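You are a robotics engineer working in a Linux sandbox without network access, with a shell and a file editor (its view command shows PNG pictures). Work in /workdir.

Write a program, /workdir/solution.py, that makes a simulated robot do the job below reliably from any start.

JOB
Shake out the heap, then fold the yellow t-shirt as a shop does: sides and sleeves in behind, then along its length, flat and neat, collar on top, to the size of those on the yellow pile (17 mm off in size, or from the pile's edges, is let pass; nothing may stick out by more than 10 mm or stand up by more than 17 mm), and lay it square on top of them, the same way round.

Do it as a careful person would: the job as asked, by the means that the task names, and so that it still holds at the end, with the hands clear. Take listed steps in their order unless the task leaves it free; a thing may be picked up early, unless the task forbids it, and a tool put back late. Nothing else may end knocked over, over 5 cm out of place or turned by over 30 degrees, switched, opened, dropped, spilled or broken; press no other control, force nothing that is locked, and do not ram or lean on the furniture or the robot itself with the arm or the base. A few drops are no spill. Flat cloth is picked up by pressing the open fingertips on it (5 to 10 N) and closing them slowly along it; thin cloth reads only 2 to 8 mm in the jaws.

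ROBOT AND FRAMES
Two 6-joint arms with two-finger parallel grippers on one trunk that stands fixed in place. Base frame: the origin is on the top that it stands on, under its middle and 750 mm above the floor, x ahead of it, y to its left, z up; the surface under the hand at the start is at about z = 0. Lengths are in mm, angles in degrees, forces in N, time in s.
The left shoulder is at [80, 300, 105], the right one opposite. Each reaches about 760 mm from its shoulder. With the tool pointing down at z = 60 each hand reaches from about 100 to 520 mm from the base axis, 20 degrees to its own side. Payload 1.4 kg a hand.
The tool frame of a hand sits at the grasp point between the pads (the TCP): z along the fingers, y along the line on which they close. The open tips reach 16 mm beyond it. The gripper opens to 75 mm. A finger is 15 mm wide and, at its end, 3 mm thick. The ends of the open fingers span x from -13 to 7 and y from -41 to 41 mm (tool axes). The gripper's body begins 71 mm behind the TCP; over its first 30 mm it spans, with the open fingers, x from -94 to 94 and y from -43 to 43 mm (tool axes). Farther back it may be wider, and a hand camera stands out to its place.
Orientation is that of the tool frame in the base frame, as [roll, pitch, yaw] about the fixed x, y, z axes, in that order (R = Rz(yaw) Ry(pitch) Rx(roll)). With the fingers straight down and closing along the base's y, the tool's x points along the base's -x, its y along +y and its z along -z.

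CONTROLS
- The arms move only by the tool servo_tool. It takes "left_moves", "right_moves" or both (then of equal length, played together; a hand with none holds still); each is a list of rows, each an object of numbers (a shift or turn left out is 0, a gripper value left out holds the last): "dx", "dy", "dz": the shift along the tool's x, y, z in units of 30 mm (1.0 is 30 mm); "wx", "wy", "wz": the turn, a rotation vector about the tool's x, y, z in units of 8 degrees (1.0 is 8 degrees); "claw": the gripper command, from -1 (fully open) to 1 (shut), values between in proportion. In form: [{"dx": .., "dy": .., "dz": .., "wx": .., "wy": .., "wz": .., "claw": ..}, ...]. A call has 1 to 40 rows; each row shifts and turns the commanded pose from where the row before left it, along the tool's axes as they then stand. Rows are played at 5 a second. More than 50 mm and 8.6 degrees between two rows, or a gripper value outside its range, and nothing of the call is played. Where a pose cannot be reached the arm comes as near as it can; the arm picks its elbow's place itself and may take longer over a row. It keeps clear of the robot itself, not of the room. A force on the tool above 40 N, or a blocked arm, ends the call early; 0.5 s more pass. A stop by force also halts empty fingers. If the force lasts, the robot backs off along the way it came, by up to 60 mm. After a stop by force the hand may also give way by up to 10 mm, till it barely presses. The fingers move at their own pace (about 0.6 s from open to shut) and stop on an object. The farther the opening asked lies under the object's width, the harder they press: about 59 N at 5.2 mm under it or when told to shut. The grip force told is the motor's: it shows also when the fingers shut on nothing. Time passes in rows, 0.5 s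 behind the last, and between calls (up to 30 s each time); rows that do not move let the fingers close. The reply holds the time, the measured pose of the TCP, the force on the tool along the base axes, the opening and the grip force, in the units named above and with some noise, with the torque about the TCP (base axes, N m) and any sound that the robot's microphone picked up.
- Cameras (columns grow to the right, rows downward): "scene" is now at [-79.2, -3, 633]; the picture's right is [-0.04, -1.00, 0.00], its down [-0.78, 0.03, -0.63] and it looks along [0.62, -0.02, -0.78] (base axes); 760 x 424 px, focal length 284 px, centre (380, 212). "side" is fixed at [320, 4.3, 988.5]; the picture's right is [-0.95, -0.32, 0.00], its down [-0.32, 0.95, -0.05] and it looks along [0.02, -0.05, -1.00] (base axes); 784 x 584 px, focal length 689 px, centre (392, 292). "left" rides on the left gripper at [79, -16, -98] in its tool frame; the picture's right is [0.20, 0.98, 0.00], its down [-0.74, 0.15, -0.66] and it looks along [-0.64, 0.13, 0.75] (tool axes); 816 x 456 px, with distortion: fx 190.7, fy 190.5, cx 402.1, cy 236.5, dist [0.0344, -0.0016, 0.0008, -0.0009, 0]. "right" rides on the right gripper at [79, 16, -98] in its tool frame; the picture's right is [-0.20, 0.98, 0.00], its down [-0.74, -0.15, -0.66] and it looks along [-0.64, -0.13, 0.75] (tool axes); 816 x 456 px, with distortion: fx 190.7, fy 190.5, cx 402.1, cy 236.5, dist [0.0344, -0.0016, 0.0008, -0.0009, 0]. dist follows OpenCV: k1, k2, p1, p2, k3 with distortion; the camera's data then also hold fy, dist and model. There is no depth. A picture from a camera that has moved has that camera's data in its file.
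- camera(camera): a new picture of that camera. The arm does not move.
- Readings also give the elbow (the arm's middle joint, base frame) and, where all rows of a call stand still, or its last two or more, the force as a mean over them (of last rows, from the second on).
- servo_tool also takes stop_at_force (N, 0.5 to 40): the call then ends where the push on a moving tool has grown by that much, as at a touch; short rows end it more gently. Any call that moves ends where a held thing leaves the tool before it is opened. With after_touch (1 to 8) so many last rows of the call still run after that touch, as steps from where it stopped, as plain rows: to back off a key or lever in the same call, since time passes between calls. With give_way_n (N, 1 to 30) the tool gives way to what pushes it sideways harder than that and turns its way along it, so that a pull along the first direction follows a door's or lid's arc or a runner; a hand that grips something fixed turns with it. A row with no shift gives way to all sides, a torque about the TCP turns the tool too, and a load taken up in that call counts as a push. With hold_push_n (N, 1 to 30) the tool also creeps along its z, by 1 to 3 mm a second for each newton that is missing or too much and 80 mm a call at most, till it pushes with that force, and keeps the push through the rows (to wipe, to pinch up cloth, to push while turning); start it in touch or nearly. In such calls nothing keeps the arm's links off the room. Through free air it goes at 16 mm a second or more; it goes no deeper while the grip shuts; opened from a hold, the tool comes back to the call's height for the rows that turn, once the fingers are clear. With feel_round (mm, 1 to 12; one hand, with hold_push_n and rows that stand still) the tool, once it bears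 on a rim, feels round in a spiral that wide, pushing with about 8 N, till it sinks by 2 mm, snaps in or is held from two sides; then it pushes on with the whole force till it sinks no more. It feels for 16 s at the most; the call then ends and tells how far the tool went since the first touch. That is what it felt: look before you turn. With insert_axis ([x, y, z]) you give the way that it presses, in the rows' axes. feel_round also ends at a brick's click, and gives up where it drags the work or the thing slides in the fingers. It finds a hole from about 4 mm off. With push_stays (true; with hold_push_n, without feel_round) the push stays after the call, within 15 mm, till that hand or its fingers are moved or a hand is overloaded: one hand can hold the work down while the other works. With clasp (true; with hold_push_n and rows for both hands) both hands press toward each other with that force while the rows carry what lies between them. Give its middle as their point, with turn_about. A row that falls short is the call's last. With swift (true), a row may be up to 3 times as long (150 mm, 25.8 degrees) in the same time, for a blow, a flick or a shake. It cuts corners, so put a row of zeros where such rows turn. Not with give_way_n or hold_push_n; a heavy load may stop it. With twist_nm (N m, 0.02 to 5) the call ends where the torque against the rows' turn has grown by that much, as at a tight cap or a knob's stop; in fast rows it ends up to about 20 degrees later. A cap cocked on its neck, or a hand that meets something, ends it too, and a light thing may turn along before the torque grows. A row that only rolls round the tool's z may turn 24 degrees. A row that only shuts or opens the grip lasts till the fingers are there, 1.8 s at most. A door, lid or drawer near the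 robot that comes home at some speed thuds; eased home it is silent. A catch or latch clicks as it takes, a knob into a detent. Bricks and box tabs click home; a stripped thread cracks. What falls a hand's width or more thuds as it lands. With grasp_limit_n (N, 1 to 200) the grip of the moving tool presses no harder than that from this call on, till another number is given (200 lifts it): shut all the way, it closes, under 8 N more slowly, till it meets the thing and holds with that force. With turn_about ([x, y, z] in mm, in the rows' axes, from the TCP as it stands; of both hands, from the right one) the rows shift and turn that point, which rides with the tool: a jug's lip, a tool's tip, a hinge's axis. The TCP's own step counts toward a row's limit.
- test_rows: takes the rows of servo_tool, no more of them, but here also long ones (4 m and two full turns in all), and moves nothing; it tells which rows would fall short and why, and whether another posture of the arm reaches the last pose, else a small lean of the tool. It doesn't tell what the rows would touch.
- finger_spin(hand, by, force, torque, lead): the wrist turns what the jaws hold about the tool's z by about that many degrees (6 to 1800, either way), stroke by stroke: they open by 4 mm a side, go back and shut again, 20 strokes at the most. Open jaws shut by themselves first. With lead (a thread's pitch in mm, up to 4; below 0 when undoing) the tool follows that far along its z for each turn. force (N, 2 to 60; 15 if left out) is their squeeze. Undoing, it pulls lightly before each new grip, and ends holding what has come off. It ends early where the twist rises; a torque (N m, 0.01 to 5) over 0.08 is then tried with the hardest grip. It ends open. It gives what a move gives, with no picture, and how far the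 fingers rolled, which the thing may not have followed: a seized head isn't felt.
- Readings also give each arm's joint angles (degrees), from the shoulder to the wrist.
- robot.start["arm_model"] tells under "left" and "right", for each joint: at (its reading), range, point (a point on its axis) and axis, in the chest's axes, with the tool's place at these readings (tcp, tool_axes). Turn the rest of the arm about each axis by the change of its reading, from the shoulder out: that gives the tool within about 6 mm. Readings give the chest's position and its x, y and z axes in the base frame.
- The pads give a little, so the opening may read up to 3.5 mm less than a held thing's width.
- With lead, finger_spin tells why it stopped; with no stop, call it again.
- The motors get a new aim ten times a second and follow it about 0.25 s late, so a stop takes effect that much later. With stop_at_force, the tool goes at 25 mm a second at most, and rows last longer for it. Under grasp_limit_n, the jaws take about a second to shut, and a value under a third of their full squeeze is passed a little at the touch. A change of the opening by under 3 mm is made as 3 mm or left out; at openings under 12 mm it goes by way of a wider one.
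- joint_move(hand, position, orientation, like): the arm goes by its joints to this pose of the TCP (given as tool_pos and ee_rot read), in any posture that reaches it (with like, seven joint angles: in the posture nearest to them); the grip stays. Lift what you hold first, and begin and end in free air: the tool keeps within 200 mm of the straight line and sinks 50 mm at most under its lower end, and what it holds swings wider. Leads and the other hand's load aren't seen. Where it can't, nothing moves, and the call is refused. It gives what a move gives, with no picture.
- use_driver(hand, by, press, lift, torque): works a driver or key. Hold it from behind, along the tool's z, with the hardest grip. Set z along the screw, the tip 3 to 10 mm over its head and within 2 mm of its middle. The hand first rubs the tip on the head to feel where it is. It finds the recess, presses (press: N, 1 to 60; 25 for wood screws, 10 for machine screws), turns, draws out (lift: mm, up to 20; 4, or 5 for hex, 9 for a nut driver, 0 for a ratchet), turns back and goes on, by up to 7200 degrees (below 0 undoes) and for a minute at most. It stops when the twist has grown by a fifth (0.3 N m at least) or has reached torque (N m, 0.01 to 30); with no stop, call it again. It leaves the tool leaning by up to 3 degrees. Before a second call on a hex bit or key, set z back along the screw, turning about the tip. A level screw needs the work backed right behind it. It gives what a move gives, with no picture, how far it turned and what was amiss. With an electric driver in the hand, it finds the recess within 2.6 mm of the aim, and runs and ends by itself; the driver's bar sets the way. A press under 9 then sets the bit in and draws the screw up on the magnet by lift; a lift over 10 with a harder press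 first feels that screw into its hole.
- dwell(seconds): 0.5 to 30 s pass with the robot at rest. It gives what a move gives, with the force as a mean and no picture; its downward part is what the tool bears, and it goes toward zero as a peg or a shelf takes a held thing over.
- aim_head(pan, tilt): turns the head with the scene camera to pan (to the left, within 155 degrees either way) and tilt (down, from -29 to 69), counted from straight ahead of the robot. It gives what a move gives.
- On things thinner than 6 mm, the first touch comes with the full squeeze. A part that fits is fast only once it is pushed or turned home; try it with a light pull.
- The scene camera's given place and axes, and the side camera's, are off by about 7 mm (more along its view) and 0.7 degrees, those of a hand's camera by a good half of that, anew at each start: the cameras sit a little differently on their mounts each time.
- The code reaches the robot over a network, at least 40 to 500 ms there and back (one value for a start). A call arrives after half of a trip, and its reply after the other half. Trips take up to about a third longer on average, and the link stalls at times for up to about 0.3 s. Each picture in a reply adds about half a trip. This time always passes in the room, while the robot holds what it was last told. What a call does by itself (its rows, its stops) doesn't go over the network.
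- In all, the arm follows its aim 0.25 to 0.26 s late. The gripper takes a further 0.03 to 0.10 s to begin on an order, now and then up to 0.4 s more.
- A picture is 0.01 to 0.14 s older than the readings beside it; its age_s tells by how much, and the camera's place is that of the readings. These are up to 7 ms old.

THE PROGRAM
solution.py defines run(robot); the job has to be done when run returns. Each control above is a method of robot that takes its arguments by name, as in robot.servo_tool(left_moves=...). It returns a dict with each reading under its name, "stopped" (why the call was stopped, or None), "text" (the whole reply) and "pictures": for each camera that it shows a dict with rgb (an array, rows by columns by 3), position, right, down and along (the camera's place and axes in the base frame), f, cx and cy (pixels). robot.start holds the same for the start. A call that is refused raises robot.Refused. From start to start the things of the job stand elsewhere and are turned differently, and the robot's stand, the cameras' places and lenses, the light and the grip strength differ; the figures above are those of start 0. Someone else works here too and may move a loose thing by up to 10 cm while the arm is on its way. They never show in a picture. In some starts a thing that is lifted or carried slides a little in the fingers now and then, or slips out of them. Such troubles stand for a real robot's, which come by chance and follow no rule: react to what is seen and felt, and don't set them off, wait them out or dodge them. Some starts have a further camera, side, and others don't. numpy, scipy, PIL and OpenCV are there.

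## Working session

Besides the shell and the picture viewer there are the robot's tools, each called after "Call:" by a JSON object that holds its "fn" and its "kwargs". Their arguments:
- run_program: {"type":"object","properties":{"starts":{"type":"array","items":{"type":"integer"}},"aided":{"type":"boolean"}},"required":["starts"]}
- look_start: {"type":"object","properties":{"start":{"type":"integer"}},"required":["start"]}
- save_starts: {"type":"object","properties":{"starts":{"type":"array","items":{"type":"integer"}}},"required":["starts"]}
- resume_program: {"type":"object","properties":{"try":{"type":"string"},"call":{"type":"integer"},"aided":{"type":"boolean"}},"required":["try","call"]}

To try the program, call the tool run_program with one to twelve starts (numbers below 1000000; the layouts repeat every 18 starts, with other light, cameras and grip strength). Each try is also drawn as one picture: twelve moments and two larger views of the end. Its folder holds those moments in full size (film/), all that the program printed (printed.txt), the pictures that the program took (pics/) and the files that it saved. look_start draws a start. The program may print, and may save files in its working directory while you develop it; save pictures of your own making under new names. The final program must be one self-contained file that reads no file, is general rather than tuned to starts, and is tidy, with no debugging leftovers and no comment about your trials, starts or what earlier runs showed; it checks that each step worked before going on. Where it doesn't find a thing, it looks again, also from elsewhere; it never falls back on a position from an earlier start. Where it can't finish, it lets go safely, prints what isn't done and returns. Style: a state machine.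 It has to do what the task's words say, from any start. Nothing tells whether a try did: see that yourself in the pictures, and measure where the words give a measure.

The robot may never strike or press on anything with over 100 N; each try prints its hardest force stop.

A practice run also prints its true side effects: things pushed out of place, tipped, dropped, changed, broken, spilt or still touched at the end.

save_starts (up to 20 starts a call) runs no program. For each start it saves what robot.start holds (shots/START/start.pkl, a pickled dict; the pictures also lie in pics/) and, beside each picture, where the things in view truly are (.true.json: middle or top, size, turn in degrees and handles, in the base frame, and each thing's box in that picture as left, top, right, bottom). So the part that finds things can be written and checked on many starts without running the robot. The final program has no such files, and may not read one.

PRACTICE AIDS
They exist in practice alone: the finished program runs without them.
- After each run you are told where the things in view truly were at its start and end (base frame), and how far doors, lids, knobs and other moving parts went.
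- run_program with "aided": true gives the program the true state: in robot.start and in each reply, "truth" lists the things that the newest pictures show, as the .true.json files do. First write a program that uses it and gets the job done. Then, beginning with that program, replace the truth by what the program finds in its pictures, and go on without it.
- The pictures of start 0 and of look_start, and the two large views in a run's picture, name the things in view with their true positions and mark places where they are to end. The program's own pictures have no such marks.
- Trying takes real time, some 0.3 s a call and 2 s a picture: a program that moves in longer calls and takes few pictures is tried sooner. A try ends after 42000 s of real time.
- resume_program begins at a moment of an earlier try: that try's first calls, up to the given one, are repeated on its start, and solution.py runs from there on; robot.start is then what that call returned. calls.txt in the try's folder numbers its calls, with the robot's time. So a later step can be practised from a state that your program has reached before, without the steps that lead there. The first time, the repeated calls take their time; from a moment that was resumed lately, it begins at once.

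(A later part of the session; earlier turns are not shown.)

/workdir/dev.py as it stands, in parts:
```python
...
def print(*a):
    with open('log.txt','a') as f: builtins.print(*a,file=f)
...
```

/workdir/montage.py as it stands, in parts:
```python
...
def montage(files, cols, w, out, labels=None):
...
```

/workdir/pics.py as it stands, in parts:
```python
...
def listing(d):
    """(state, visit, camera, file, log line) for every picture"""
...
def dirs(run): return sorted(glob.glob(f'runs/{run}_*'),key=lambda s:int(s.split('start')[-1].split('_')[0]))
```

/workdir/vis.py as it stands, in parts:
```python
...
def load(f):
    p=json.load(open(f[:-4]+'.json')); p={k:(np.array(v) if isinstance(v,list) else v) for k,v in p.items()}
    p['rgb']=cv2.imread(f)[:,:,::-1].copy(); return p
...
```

Call:
{"fn": "run_program", "kwargs": {"starts": [156,157,159,160,161,162,163,164,165,166,167,168], "aided": true}}

```text
start 156: the program ran to its end; ended at 295 s after 160 calls; force stops 0; side effects: rs tray was pushed out of place; rs tee is still touched; picture: runs/061_start156/film.png
truly, at the start (base frame, mm): yellow t-shirt middle [409.0, 231.0, 33.0], its own corners (two of the hem, then the upper outer ends) [[415.0, 255.0, 1.0], [429.0, 205.0, 2.0], [477.0, 169.0, 1.0], [344.0, 253.0, 1.0]], the middle of its top edge [423.0, 208.0, 69.0], 18% lying open; folded yellow t-shirt middle [370.0, -207.0, 35.0], turned 85.0 degrees; folded yellow t-shirt middle [369.0, -198.0, 14.0], turned 84.0 degrees; stock tray middle [370.0, -204.0, 11.0], turned 85.0 degrees
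truly, at the end (base frame, mm): yellow t-shirt middle [427.0, 20.0, 374.0], its own corners (two of the hem, then the upper outer ends) [[399.0, -144.0, 478.0], [412.0, -208.0, 308.0], [460.0, 42.0, 131.0], [412.0, 93.0, 490.0]], the middle of its top edge [422.0, 173.0, 303.0], 15% lying open

start 157: the program ran to its end; ended at 317 s after 166 calls; force stops 0; side effects: rs tee is still touched; picture: runs/061_start157/film.png
truly, at the start (base frame, mm): yellow t-shirt middle [319.0, -73.0, 33.0], its own corners (two of the hem, then the upper outer ends) [[336.0, -55.0, 1.0], [323.0, -105.0, 2.0], [345.0, -160.0, 1.0], [274.0, -20.0, 1.0]], the middle of its top edge [319.0, -99.0, 69.0], 18% lying open; folded yellow t-shirt middle [309.0, -438.0, 35.0], turned 102.0 degrees; folded yellow t-shirt middle [305.0, -438.0, 14.0], turned 100.0 degrees; stock tray middle [308.0, -435.0, 11.0], turned 101.0 degrees
truly, at the end (base frame, mm): yellow t-shirt middle [455.0, -17.0, 282.0], its own corners (two of the hem, then the upper outer ends) [[457.0, 145.0, 470.0], [434.0, -159.0, 482.0], [438.0, -184.0, 168.0], [480.0, 172.0, 148.0]], the middle of its top edge [456.0, -27.0, 84.0], 14% lying open
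fold_length: no clear way for the arm

start 159: the program ran to its end; ended at 310 s after 160 calls; force stops 0; side effects: rs tray was pushed out of place; rs tee is still touched; picture: runs/061_start159/film.png
truly, at the start (base frame, mm): yellow t-shirt middle [335.0, 71.0, 33.0], its own corners (two of the hem, then the upper outer ends) [[356.0, 85.0, 1.0], [331.0, 39.0, 2.0], [340.0, -20.0, 1.0], [303.0, 132.0, 1.0]], the middle of its top edge [328.0, 45.0, 69.0], 18% lying open; folded yellow t-shirt middle [286.0, -261.0, 35.0], turned 74.0 degrees; folded yellow t-shirt middle [287.0, -254.0, 14.0], turned 72.0 degrees; stock tray middle [286.0, -258.0, 11.0], turned 73.0 degrees
truly, at the end (base frame, mm): yellow t-shirt middle [392.0, 128.0, 19.0], its own corners (two of the hem, then the upper outer ends) [[490.0, 267.0, 33.0], [385.0, 224.0, 61.0], [315.0, 65.0, 1.0], [429.0, 10.0, 1.0]], the middle of its top edge [334.0, 49.0, 5.0], 31% lying open; folded yellow t-shirt middle [332.0, -394.0, 14.0], turned 88.0 degrees; stock tray middle [333.0, -397.0, 11.0], turned 89.0 degrees; folded yellow t-shirt middle [333.0, -401.0, 35.0], turned 90.0 degrees
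turn_over: a move ended short of its goal

start 160: the program ran to its end; ended at 413 s after 229 calls; force stops 0; side effects: none; picture: runs/061_start160/film.png
truly, at the start (base frame, mm): yellow t-shirt middle [390.0, -102.0, 33.0], its own corners (two of the hem, then the upper outer ends) [[402.0, -80.0, 1.0], [402.0, -132.0, 2.0], [437.0, -180.0, 1.0], [334.0, -62.0, 1.0]], the middle of its top edge [397.0, -128.0, 69.0], 18% lying open; folded yellow t-shirt middle [321.0, -454.0, 35.0], turned 114.0 degrees; folded yellow t-shirt middle [318.0, -448.0, 14.0], turned 112.0 degrees; stock tray middle [320.0, -451.0, 11.0], turned 113.0 degrees
truly, at the end (base frame, mm): yellow t-shirt middle [323.0, 51.0, 6.0], its own corners (two of the hem, then the upper outer ends) [[144.0, -162.0, 6.0], [184.0, 132.0, 2.0], [374.0, 210.0, 1.0], [493.0, -146.0, 7.0]], the middle of its top edge [505.0, 115.0, 2.0], 86% lying open; folded yellow t-shirt middle [321.0, -454.0, 35.0], turned 114.0 degrees; folded yellow t-shirt middle [318.0, -448.0, 14.0], turned 112.0 degrees; stock tray middle [320.0, -451.0, 11.0], turned 113.0 degrees
check_spread: the shirt does not lie flat

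start 161: the program ran to its end; ended at 311 s after 178 calls; force stops 0; side effects: rs tray was pushed out of place; rs tee is still touched; picture: runs/061_start161/film.png
truly, at the start (base frame, mm): yellow t-shirt middle [327.0, 85.0, 33.0], its own corners (two of the hem, then the upper outer ends) [[347.0, 100.0, 1.0], [326.0, 52.0, 2.0], [338.0, -6.0, 1.0], [292.0, 144.0, 1.0]], the middle of its top edge [323.0, 59.0, 69.0], 18% lying open; folded yellow t-shirt middle [299.0, -328.0, 35.0], turned 115.0 degrees; folded yellow t-shirt middle [296.0, -321.0, 14.0], turned 113.0 degrees; stock tray middle [298.0, -325.0, 11.0], turned 114.0 degrees
truly, at the end (base frame, mm): yellow t-shirt middle [423.0, -16.0, 16.0], its own corners (two of the hem, then the upper outer ends) [[443.0, -100.0, 39.0], [475.0, 73.0, 43.0], [288.0, 105.0, 14.0], [393.0, -107.0, 1.0]], the middle of its top edge [314.0, -72.0, 22.0], 32% lying open; folded yellow t-shirt middle [305.0, -396.0, 35.0], turned 90.0 degrees; folded yellow t-shirt middle [304.0, -390.0, 14.0], turned 89.0 degrees; stock tray middle [305.0, -393.0, 11.0], turned 90.0 degrees
take_hem: the hem does not lie open

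start 162: the program ran to its end; ended at 305 s after 166 calls; force stops 0; side effects: rs tray was pushed out of place; picture: runs/061_start162/film.png
truly, at the start (base frame, mm): yellow t-shirt middle [381.0, 74.0, 33.0], its own corners (two of the hem, then the upper outer ends) [[393.0, 96.0, 1.0], [394.0, 44.0, 2.0], [430.0, -3.0, 1.0], [323.0, 112.0, 1.0]], the middle of its top edge [388.0, 49.0, 69.0], 18% lying open; folded yellow t-shirt middle [365.0, -352.0, 35.0], turned 111.0 degrees; folded yellow t-shirt middle [362.0, -348.0, 14.0], turned 109.0 degrees; stock tray middle [364.0, -349.0, 11.0], turned 110.0 degrees
truly, at the end (base frame, mm): yellow t-shirt middle [349.0, 102.0, 21.0], its own corners (two of the hem, then the upper outer ends) [[328.0, 58.0, 15.0], [191.0, 79.0, 32.0], [219.0, 113.0, 1.0], [530.0, 141.0, 5.0]], the middle of its top edge [405.0, 53.0, 2.0], 27% lying open; folded yellow t-shirt middle [313.0, -399.0, 35.0], turned 90.0 degrees; folded yellow t-shirt middle [311.0, -393.0, 14.0], turned 88.0 degrees; stock tray middle [313.0, -396.0, 11.0], turned 89.0 degrees
take_hem: the hem does not lie open
turn_over: a move ended short of its goal

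start 163: the program ran to its end; ended at 412 s after 190 calls; force stops 0; side effects: none; picture: runs/061_start163/film.png
truly, at the start (base frame, mm): yellow t-shirt middle [381.0, -38.0, 33.0], its own corners (two of the hem, then the upper outer ends) [[398.0, -19.0, 1.0], [385.0, -70.0, 2.0], [409.0, -125.0, 1.0], [335.0, 14.0, 1.0]], the middle of its top edge [381.0, -64.0, 69.0], 18% lying open; folded yellow t-shirt middle [323.0, -430.0, 35.0], turned 84.0 degrees; folded yellow t-shirt middle [323.0, -419.0, 14.0], turned 82.0 degrees; stock tray middle [323.0, -427.0, 11.0], turned 83.0 degrees
truly, at the end (base frame, mm): yellow t-shirt middle [333.0, 82.0, 30.0], its own corners (two of the hem, then the upper outer ends) [[374.0, 78.0, 2.0], [263.0, 111.0, 7.0], [295.0, 32.0, 33.0], [317.0, 20.0, 1.0]], the middle of its top edge [258.0, 16.0, 18.0], 21% lying open; folded yellow t-shirt middle [308.0, -388.0, 35.0], turned 90.0 degrees; folded yellow t-shirt middle [307.0, -381.0, 14.0], turned 89.0 degrees; stock tray middle [307.0, -383.0, 11.0], turned 90.0 degrees
check_stack: the shirt does not lie square on the pile

start 164: the program ran to its end; ended at 367 s after 203 calls; force stops 1, the hardest at 40 N; side effects: none; picture: runs/061_start164/film.png
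truly, at the start (base frame, mm): yellow t-shirt middle [352.0, 95.0, 33.0], its own corners (two of the hem, then the upper outer ends) [[365.0, 117.0, 1.0], [364.0, 65.0, 2.0], [399.0, 17.0, 1.0], [296.0, 136.0, 1.0]], the middle of its top edge [359.0, 70.0, 69.0], 18% lying open; folded yellow t-shirt middle [308.0, -399.0, 35.0], turned 72.0 degrees; folded yellow t-shirt middle [310.0, -394.0, 14.0], turned 70.0 degrees; stock tray middle [309.0, -396.0, 11.0], turned 71.0 degrees
truly, at the end (base frame, mm): yellow t-shirt middle [350.0, 103.0, 33.0], its own corners (two of the hem, then the upper outer ends) [[383.0, 41.0, 8.0], [282.0, 153.0, 1.0], [332.0, 97.0, 2.0], [314.0, 65.0, 20.0]], the middle of its top edge [254.0, 47.0, 34.0], 19% lying open; folded yellow t-shirt middle [314.0, -392.0, 35.0], turned 91.0 degrees; folded yellow t-shirt middle [312.0, -387.0, 14.0], turned 89.0 degrees; stock tray middle [313.0, -381.0, 11.0], turned 91.0 degrees
check_stack: the shirt does not lie square on the pile

start 165: the program ran to its end; ended at 296 s after 165 calls; force stops 0; side effects: rs tray was pushed out of place; rs tee is still touched; picture: runs/061_start165/film.png
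truly, at the start (base frame, mm): yellow t-shirt middle [360.0, 333.0, 33.0], its own corners (two of the hem, then the upper outer ends) [[378.0, 351.0, 1.0], [363.0, 301.0, 2.0], [384.0, 245.0, 1.0], [317.0, 387.0, 1.0]], the middle of its top edge [359.0, 307.0, 69.0], 18% lying open; folded yellow t-shirt middle [322.0, 1.0, 35.0], turned 86.0 degrees; folded yellow t-shirt middle [322.0, 10.0, 14.0], turned 84.0 degrees; stock tray middle [323.0, 4.0, 11.0], turned 85.0 degrees
truly, at the end (base frame, mm): yellow t-shirt middle [435.0, -58.0, 442.0], its own corners (two of the hem, then the upper outer ends) [[391.0, -146.0, 384.0], [405.0, 123.0, 389.0], [432.0, 10.0, 324.0], [470.0, -162.0, 302.0]], the middle of its top edge [441.0, -151.0, 455.0], 15% lying open

start 166: the program ran to its end; ended at 294 s after 182 calls; force stops 0; side effects: rs tray was pushed out of place; rs tee is still touched; picture: runs/061_start166/film.png
truly, at the start (base frame, mm): yellow t-shirt middle [324.0, 96.0, 33.0], its own corners (two of the hem, then the upper outer ends) [[340.0, 116.0, 1.0], [331.0, 64.0, 2.0], [358.0, 11.0, 1.0], [275.0, 145.0, 1.0]], the middle of its top edge [326.0, 70.0, 69.0], 18% lying open; folded yellow t-shirt middle [344.0, -266.0, 35.0], turned 119.0 degrees; folded yellow t-shirt middle [341.0, -258.0, 14.0], turned 117.0 degrees; stock tray middle [343.0, -263.0, 11.0], turned 118.0 degrees
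truly, at the end (base frame, mm): yellow t-shirt middle [415.0, -11.0, 417.0], its own corners (two of the hem, then the upper outer ends) [[390.0, -43.0, 328.0], [413.0, -231.0, 474.0], [438.0, -131.0, 233.0], [404.0, 239.0, 474.0]], the middle of its top edge [425.0, 107.0, 306.0], 16% lying open
park_tray: the fingers hold too little

start 167: the program ran to its end; ended at 402 s after 193 calls; force stops 0; side effects: rs tray was pushed out of place; picture: runs/061_start167/film.png
truly, at the start (base frame, mm): yellow t-shirt middle [311.0, 181.0, 33.0], its own corners (two of the hem, then the upper outer ends) [[332.0, 194.0, 1.0], [306.0, 149.0, 2.0], [314.0, 90.0, 1.0], [281.0, 243.0, 1.0]], the middle of its top edge [304.0, 155.0, 69.0], 18% lying open; folded yellow t-shirt middle [294.0, -223.0, 35.0], turned 99.0 degrees; folded yellow t-shirt middle [290.0, -223.0, 14.0], turned 98.0 degrees; stock tray middle [293.0, -220.0, 11.0], turned 99.0 degrees
truly, at the end (base frame, mm): yellow t-shirt middle [383.0, -17.0, 11.0], its own corners (two of the hem, then the upper outer ends) [[502.0, -65.0, 10.0], [491.0, 16.0, 6.0], [412.0, -59.0, 9.0], [430.0, -75.0, 11.0]], the middle of its top edge [486.0, -22.0, 2.0], 27% lying open; folded yellow t-shirt middle [384.0, -252.0, 35.0], turned 94.0 degrees; folded yellow t-shirt middle [380.0, -249.0, 14.0], turned 92.0 degrees; stock tray middle [383.0, -243.0, 11.0], turned 93.0 degrees
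sight_pile: the cloth is no longer where it was seen
sight_pile: the cloth is no longer where it was seen

start 168: the program ran to its end; ended at 350 s after 204 calls; force stops 0; side effects: rs tee is still touched; picture: runs/061_start168/film.png
truly, at the start (base frame, mm): yellow t-shirt middle [304.0, 33.0, 33.0], its own corners (two of the hem, then the upper outer ends) [[326.0, 45.0, 1.0], [298.0, 1.0, 2.0], [304.0, -58.0, 1.0], [277.0, 96.0, 1.0]], the middle of its top edge [296.0, 8.0, 69.0], 18% lying open; folded yellow t-shirt middle [347.0, -409.0, 35.0], turned 109.0 degrees; folded yellow t-shirt middle [343.0, -406.0, 14.0], turned 107.0 degrees; stock tray middle [346.0, -406.0, 11.0], turned 108.0 degrees
truly, at the end (base frame, mm): yellow t-shirt middle [448.0, -14.0, 315.0], its own corners (two of the hem, then the upper outer ends) [[438.0, 156.0, 477.0], [429.0, -136.0, 485.0], [463.0, -147.0, 202.0], [435.0, 142.0, 184.0]], the middle of its top edge [434.0, -43.0, 117.0], 16% lying open
```

```bash
cd /workdir && cat ov.py | head -30; python ov.py 061 2>&1 | cut -c1-900
```

```text
import sys,glob,re
for d in sorted(glob.glob(f'runs/{sys.argv[1]}_start*'),key=lambda d:int(d.split('start')[-1])):
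    n=d.split('start')[-1]
    if len(sys.argv)>2 and n not in sys.argv[2].split(','): continue
    o=['']
    for l in open(d+'/log.txt'):
        if not l.startswith('='): continue
        l=l[1:].strip()
        if l.startswith('hang area'):
            m=re.search(r'print (\d+).*half (\d+) tilt/dep/w/over/mid (.*)',l); t=eval(m[3])
            if o[-1].startswith(('hang','trade')): o[-1]+="(L%d)"%max(eval(re.search(r"depths (.*?])",l)[1]))
            else: o[-1]+=f'(h{m[2]} t{t[0]} d{t[1]} w{t[2]} o{t[3]}'+(' P' if int(m[1])>2000 else '')+')'
        elif l.startswith('TROUBLE'): o.append('!!'+l.split(' ',2)[2].split('|')[0].strip()[:28]+'!!')
        elif l.startswith('retry'): o.append('r:'+l.split()[2][:7])
        elif re.match(r'\w+ t=',l):
            s=l.split()[0]
            if s in ('choose_regrip','survey'): continue
            o.append(s+('@'+l.split('t=')[1].split('.')[0] if s in('grab_heap','spread','fold_side','take_hem','END','stack') else ''))
        else: o.append(l[:200])
    print(n,' '.join(o)); print()
156  park_tray park_tray grab_heap@25 hang(L366) hang(L432) stretch(h241 t20 d201 w258 o123 P) trade(L310) stretch(h214 t-2 d246 w282 o6) lay_lower_edge(h214 t0 d237 w276 o3) take_hem@146 hem half 143(h147 t2 d342 w234 o119 P) trade(L352) stretch(h240 t18 d144 w270 o67 P) trade(L224) stretch(h121 t24 d121 w192 o134) untwist hang(L440) stretch(h220 t28 d157 w276 o52 P) trade(L217) stretch(h140 t36 d280 w192 o58) trade STOP END@294

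157  park_tray grab_heap@9 hang(L266) hang(L458) stretch(h199 t-6 d268 w294 o0) lay_lower_edge(h199 t0 d260 w288 o-6) take_hem@93 hem half 143(h147 t-18 d374 w240 o82 P) spread@114 check_spread spread [448, 160, 210, 178, -1] [120, -3] fold_side@127 fold_side@147 fold_length strip [445, 91, -1] [119, -7] [[84, -89], [92, -91], [95, -98], [98, -107]] r:clear !!no clear way for the arm!! park_tray grab_heap@179 hang(L343) hang(L445) stretch(h220 t30 d201 w270 o76) trade(L334) stretch(h174 t-6 d269 w288 o-5) lay_lower_edge(h174 t-4 d248 w270 o-3) take_hem@301 hem half 139(h143 t6 d364 w228 o115) trade STOP END@316

159  park_tray park_tray grab_heap@24 hang(L383) hang(L384) hang(L502) stretch(h220 t2 d179 w324 o75) trade(L272) stretch(h179 t40 d300 w252 o91) trade(L456) stretch(h162 t28 d268 w246 o82) trade(L409) stretch(h238 t0 d272 w288 o-3) lay_lower_edge(h238 t0 d268 w270 o9) take_hem@232 hem half 138(h142 t18 d411 w228 o35) turn_over !!a move ended short of its go!! park_tray grab_heap@268 hang(L431) hang STOP END@310

160  park_tray grab_heap@9 hang(L257) hang(L513) stretch(h200 t-40 d144 w300 o69) trade(L268) stretch(h140 t32 d290 w174 o63 P) trade(L322) stretch(h222 t26 d164 w312 o27 P) trade(L255) stretch(h180 t16 d111 w294 o34) untwist hang(L392) stretch(h238 t24 d170 w294 o39) trade(L274) stretch(h172 t-2 d236 w252 o99) trade(L254) stretch(h242 t40 d175 w294 o85) trade(L294) stretch(h221 t6 d256 w294 o-2) lay_lower_edge(h221 t0 d230 w276 o6) take_hem@307 hem half 144(h148 t-8 d353 w270 o26 P) spread@327 check_spread spread [401, 159, 200, 242, 15] [124, 5] take_hem@340 hem half 148(h152 t-10 d349 w234 o28 P) spread@358 check_spread spread [398, 157, 192, 236, 13] [131, 0] take_hem@370 hem half 150(h154 t-4 d338 w300 o-5 P) spread@393 check_spread spread [396, 158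, 188, 242, 16] [132, -1] !!the shirt does not lie flat!! park_tray grab_heap@413 STOP END@413

161  park_tray park_tray grab_heap@23 hang(L389) hang(L288) hang(L452) stretch(h258 t40 d181 w282 o95) trade(L277) stretch(h222 t0 d236 w288 o-6) lay_lower_edge(h222 t0 d224 w276 o0) take_hem@152 hem half 134(h140 t40 d337 w174 o99 P) trade(L362) stretch(h257 t40 d208 w282 o99 P) trade(L324) stretch(h212 t6 d265 w288 o-5) lay_lower_edge(h212 t0 d230 w258 o0) take_hem@245 hem half 135(h140 t28 d334 w240 o22 P) lay_lower_edge(h140 t8 d347 w102 o91) take_hem@274 !!the hem does not lie open!! park_tray grab_heap@282 hang STOP END@310

162  park_tray park_tray grab_heap@26 hang(L325) hang(L404) stretch(h202 t40 d166 w264 o-9) trade(L241) stretch(h142 t-10 d293 w240 o0) lay_lower_edge(h142 t-40 d213 w216 o78) take_hem@135 !!the hem does not lie open!! park_tray grab_heap@143 hang(L217) hang(L394) stretch(h231 t-14 d189 w318 o62) trade(L256) stretch(h237 t-2 d269 w300 o6) lay_lower_edge(h237 t2 d256 w282 o7) take_hem@268 hem half 142(h146 t22 d378 w240 o39) turn_over !!a move ended short of its go!! park_tray grab_heap@304 STOP END@304

163  park_tray grab_heap@11 hang(L364) hang(L423) stretch(h238 t26 d167 w258 o103 P) trade(L268) stretch(h198 t-2 d208 w282 o0) lay_lower_edge(h198 t-4 d236 w306 o-10) take_hem@134 hem half 142(h146 t12 d370 w240 o68 P) spread@161 check_spread spread [377, 153, 208, 188, 0] [143, -8] fold_side@175 fold_side@197 fold_length strip [390, 94, 1] [140, -12] [[91, -94], [96, -96], [94, -95], [90, -94]] corners [[352, 96], [351, -87]] across [68, -69] corners [[353, 99], [350, -85]] across [68, -69] flatten check_folded bundle [214, 195, 176] [403, -3] misfit [-9, 12] bulge 4 fetch_tray fetch_tray sight_pile stack@313 fold end [-103, 75] fold end [-105, -73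] across [80, -74] check_stack stacked bare [217, 174] print [-32, 14] over [25, 16, 9, 7, 7, 7, 9] bulge 4 !!the shirt does not lie squar!! clear_pile park_tray park_tray grab_heap@411 STOP END@411

164  park_tray grab_heap@8 hang(L328) hang(L405) stretch(h221 t30 d183 w270 o72 P) trade(L290) stretch(h192 t-6 d224 w264 o3) lay_lower_edge(h192 t-2 d227 w240 o11) take_hem@119 hem half 129(h140 t14 d383 w216 o108 P) spread@139 check_spread spread [400, 149, 196, 196, 4] [129, -3] fold_side@152 fold_side@167 fold_length strip [407, 86, 6] [127, -14] [[85, -82], [86, -86], [88, -90], [85, -98]] corners [[361, 94], [346, -96]] across [65, -59] corners [[357, 94], [350, -95]] across [65, -59] flatten check_folded bundle [210, 181, 184] [387, 9] misfit [-10, 3] bulge 5 fetch_tray fetch_tray sight_pile stack@269 fold end [-105, 66] fold end [-104, -68] r:move fold end [-105, 65] fold end [-103, -68] across [65, -70] check_stack stacked bare [217, 176] print [-1, 17] over [5, 3, 3, 5, 16, 24, -5] bulge 5 !!the shirt does not lie squar!! clear_pile park_tray park_tray grab_heap@367 STOP END@36

165  park_tray park_tray grab_heap@25 hang(L320) hang(L433) stretch(h237 t18 d215 w222 o112 P) trade(L313) stretch(h234 t2 d238 w276 o1) lay_lower_edge(h234 t-2 d223 w264 o4) take_hem@137 hem half 136(h140 t-14 d361 w216 o101 P) trade(L391) stretch(h239 t-34 d148 w264 o65) trade(L231) stretch(h159 t-16 d300 w186 o37) trade(L296) stretch(h237 t20 d192 w282 o27) trade(L248) stretch(h139 t4 d134 w216 o88) trade STOP END@295

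166  park_tray !!the fingers hold too little!! park_tray park_tray grab_heap@36 hang(L384) hang(L412) stretch(h222 t-40 d191 w180 o69) trade(L251) stretch(h199 t34 d145 w372 o-10) trade(L293) stretch(h213 t-14 d173 w234 o98) trade(L302) stretch(h198 t40 d243 w222 o135) trade(L331) stretch(h220 t16 d69 w348 o70) trade(L203) stretch(h172 t40 d116 w222 o64 P) untwist hang(L443) stretch(h240 t8 d204 w240 o86) trade STOP END@293

167  park_tray park_tray grab_heap@26 hang(L268) hang(L471) stretch(h183 t16 d246 w210 o9) trade(L253) stretch(h180 t38 d137 w300 o-4) trade(L295) stretch(h194 t10 d234 w228 o13) lay_lower_edge(h194 t4 d263 w252 o-3) take_hem@187 hem half 129(h140 t16 d379 w258 o55 P) spread@209 check_spread spread [383, 156, 240, 198, -2] [135, 2] fold_side@223 fold_side@246 fold_length strip [398, 92, -3] [130, -1] [[89, -89], [91, -93], [94, -91], [93, -89]] corners [[362, 94], [364, -95]] across [64, -61] corners [[363, 103], [364, -93]] across [64, -61] flatten check_folded bundle [208, 185, 178] [392, -13] misfit [-13, 0] bulge 3 fetch_tray fetch_tray sight_pile !!the cloth is no longer where!! sight_pile !!the cloth is no longer where!! sight_pile !!the cloth is no longer where!! STOP END@401

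168  park_tray grab_heap@8 hang(L246) hang(L465) stretch(h221 t-2 d261 w294 o-2) lay_lower_edge(h221 t4 d235 w276 o7) take_hem@81 hem half 140(h144 t10 d322 w210 o125 P) trade(L388) stretch(h222 t-18 d170 w234 o105) trade(L246) stretch(h197 t-28 d151 w234 o55) trade(L263) stretch(h239 t-20 d220 w264 o108) trade(L321) stretch(h222 t0 d230 w294 o-6) lay_lower_edge(h222 t0 d216 w258 o12) take_hem@234 hem half 141(h145 t28 d338 w234 o56) trade(L393) stretch(h260 t-12 d197 w258 o87) trade(L311) stretch(h221 t-4 d234 w294 o2) lay_lower_edge(h221 t0 d211 w282 o-6) take_hem@326 hem half 135(h140 t-40 d283 w210 o41) trade STOP END@350
```

```bash
cd /workdir && python ov.py 055 | grep -o "^[0-9]*\|hem half [0-9]*([^)]*) [a-z_]*" | tr '\n' ' ' | sed 's/ \(1[45][0-9]\) hem/\n\1 hem/g' | cut -c1-260; echo; cat hemv.py | head -30
```

```text
144 hem half 138(h142 t-10 d345 w222 o116 P) spread
145 hem half 141(h145 t2 d392 w252 o97 P) spread
146 hem half 141(h145 t-20 d357 w264 o55 P) spread
147 hem half 134(h140 t34 d368 w234 o19) turn_over hem half 135(h140 t-24 d319 w306 o5 P) spread
148 hem half 134(h140 t-10 d403 w228 o24 P) lay_lower_edge hem half 139(h143 t-26 d340 w240 o110 P) spread
149 hem half 140(h144 t20 d369 w258 o79 P) spread
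150 hem half 141(h145 t2 d334 w294 o62 P) spread
151 hem half 141(h145 t20 d285 w222 o40) trade hem half 142(h146 t-8 d379 w276 o69 P) spread
152 hem half 130(h140 t-4 d399 w252 o89 P) spread
153 hem half 142(h146 t-12 d387 w270 o66 P) spread
154 hem half 142(h146 t-24 d321 w264 o9) turn_over hem half 140(h144 t-8 d316 w294 o25 P) spread
155 hem half 145(h149 t-18 d373 w240 o73 P) spread 

"""hemv.py RUN starts: pictures of the last take_hem"""
import sys; from pics import *
ims=[];lab=[]
for d in dirs(sys.argv[1]):
    n=d.split('start')[-1]
    if n not in sys.argv[2].split(','): continue
    L=[e for e in listing(d) if e[0]=='take_hem']; L=[e for e in L if e[1]==L[-1][1]]
    s=[e for e in L if e[2]=='scene']
    ims.append(top(load(s[0][3]),(130,550),(-230,230),6,1.0)); lab.append(n)
    for cam in ('left','right'):
        ims.append(load([e for e in L if e[2]==cam][-1][3])['rgb'][40:420,190:620,::-1]); lab.append(cam)
    ims.append(load(s[-1][3])['rgb'][0:424,160:600,::-1]); lab.append('hang')
montage([np.clip(i*1.3,0,255).astype(np.uint8) for i in ims],4,390,'v/a.png',lab)
```

```bash
cd /workdir && cat > hemall.py <<'E'
"""hemall.py RUN: every take_hem (lying hem and hang)"""
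import sys,re; from pics import *
ims=[];lab=[]; rows=[]
for d in dirs(sys.argv[1]):
    n=d.split('start')[-1]
    if len(sys.argv)>2 and n not in sys.argv[2].split(','): continue
    A=listing(d); txt=open(d+'/log.txt').read()
    blocks=[b for b in re.split(r'\n(?== \w+ t=)',txt) if b.startswith('= take_hem')]
    visits=sorted({e[1] for e in A if e[0]=='take_hem'})
    for k,b in zip(visits,blocks):
        s=[e for e in A if e[1]==k and e[2]=='scene']
        m=re.search(r'area (\d+)k print (\d+) at (.*?) depths (\[.*?\])',b)
        g=re.findall(r' g([\d.]+)/',b)
        c=re.findall(r'(\[\[.*\]\]) n(\[.*?\])',b)
        print(n,k,m.groups() if m else None,g[-2:],c[-1] if m else '')
        ims.append(top(load(s[0][3]),(90,560),(-250,250),6,1.0)); lab.append(f'{n}/{k}')
        ims.append(load(s[-1][3])['rgb'][0:376,180:580,::-1]); lab.append(str(int(np.median(eval(m[4])))) if m else '')
montage([np.clip(i*1.3,0,255).astype(np.uint8) for i in ims],8,240,'v/a.png',lab)
E
python hemall.py 061
```

```text
156 13 ('80', '6237', '[41, 260]', '[303, 324, 339, 351, 333, 336]') ['3.6', '2.3'] ('[[433,-162,485],[446,137,474],[429,176,202],[424,-151,160]]', '[449,62,121]')
157 9 ('91', '5445', '[-15, 210]', '[357, 375, 387, 396, 375, 333]') ['1.4', '2.2'] ('[[419,-153,473],[451,144,471],[452,149,135],[422,-166,147]]', '[443,-28,72]')
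157 25 ('87', '0', 'None', '[343, 379, 367, 361, 361, 355]') ['1.8', '3.2'] ('[[457,145,470],[434,-159,482],[437,-182,168],[485,168,148]]', '[454,-27,84]')
159 20 ('93', '0', 'None', '[389, 434, 440, 431, 407, 383]') ['1.6', '2.2'] ('[[436,144,472],[437,-145,477],[450,-176,139],[418,135,124]]', '[437,-19,60]')
160 31 ('83', '6399', '[57, 242]', '[325, 331, 352, 364, 355, 358]') ['4.2', '1.8'] ('[[438,-141,487],[445,142,458],[433,185,212],[436,-148,140]]', '[439,93,121]')
160 34 ('78', '6462', '[65, 252]', '[319, 322, 340, 361, 367, 340]') ['5.2', '2.4'] ('[[425,-149,489],[445,121,460],[479,167,233],[431,-138,150]]', '[445,102,138]')
160 37 ('78', '6489', '[65, 264]', '[315, 315, 330, 342, 348, 330]') ['4.3', '2.8'] ('[[430,-156,488],[459,124,449],[485,187,235],[434,-135,152]]', '[455,103,140]')
161 14 ('84', '6309', '[27, 232]', '[317, 350, 374, 356, 359, 368]') ['2.3', '2.6'] ('[[438,-149,469],[438,140,481],[445,168,161],[444,-150,158]]', '[457,29,94]')
161 23 ('79', '6066', '[24, 235]', '[280, 331, 367, 361, 352, 322]') ['1.3', '2.3'] ('[[435,-158,479],[406,109,460],[432,161,177],[448,-148,148]]', '[438,52,110]')
161 26 None ['30.4', '30.4'] 
162 13 None ['29.8', '29.8'] 
162 24 ('94', '0', 'None', '[352, 385, 409, 400, 385, 364]') ['2.0', '1.7'] ('[[422,153,491],[448,-154,468],[433,-171,127],[413,160,145]]', '[441,6,64]')
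163 12 ('85', '4698', '[-4, 202]', '[346, 385, 376, 373, 376, 346]') ['1.4', '2.2'] ('[[433,-154,485],[428,129,480],[416,161,138],[431,-164,145]]', '[450,12,79]')
164 12 ('90', '5301', '[14, 209]', '[367, 394, 406, 382, 391, 361]') ['2.2', '1.8'] ('[[412,-149,479],[415,121,490],[422,129,138],[405,-164,139]]', '[444,13,75]')
165 13 ('82', '4680', '[13, 211]', '[319, 352, 376, 370, 376, 352]') ['1.8', '2.4'] ('[[435,-157,475],[435,134,488],[440,158,134],[432,-155,137]]', '[449,10,76]')
167 16 ('87', '5796', '[-13, 208]', '[365, 389, 389, 395, 377, 350]') ['1.6', '2.7'] ('[[428,-141,481],[430,145,467],[430,192,126],[433,-141,142]]', '[438,-30,71]')
168 9 ('76', '5778', '[7, 277]', '[283, 313, 328, 325, 325, 301]') ['2.5', '3.1'] ('[[433,-154,471],[433,134,478],[427,177,190],[430,-154,207]]', '[446,7,124]')
168 24 ('91', '0', 'None', '[343, 361, 376, 376, 352, 328]') ['2.3', '2.1'] ('[[438,161,487],[431,-145,486],[426,-169,145],[428,150,166]]', '[435,-7,84]')
168 33 ('69', '0', 'None', '[282, 330, 351, 330, 306, 276]') ['2.3', '2.7'] ('[[438,156,477],[429,-136,485],[463,-148,202],[434,142,184]]', '[433,-43,117]')
```

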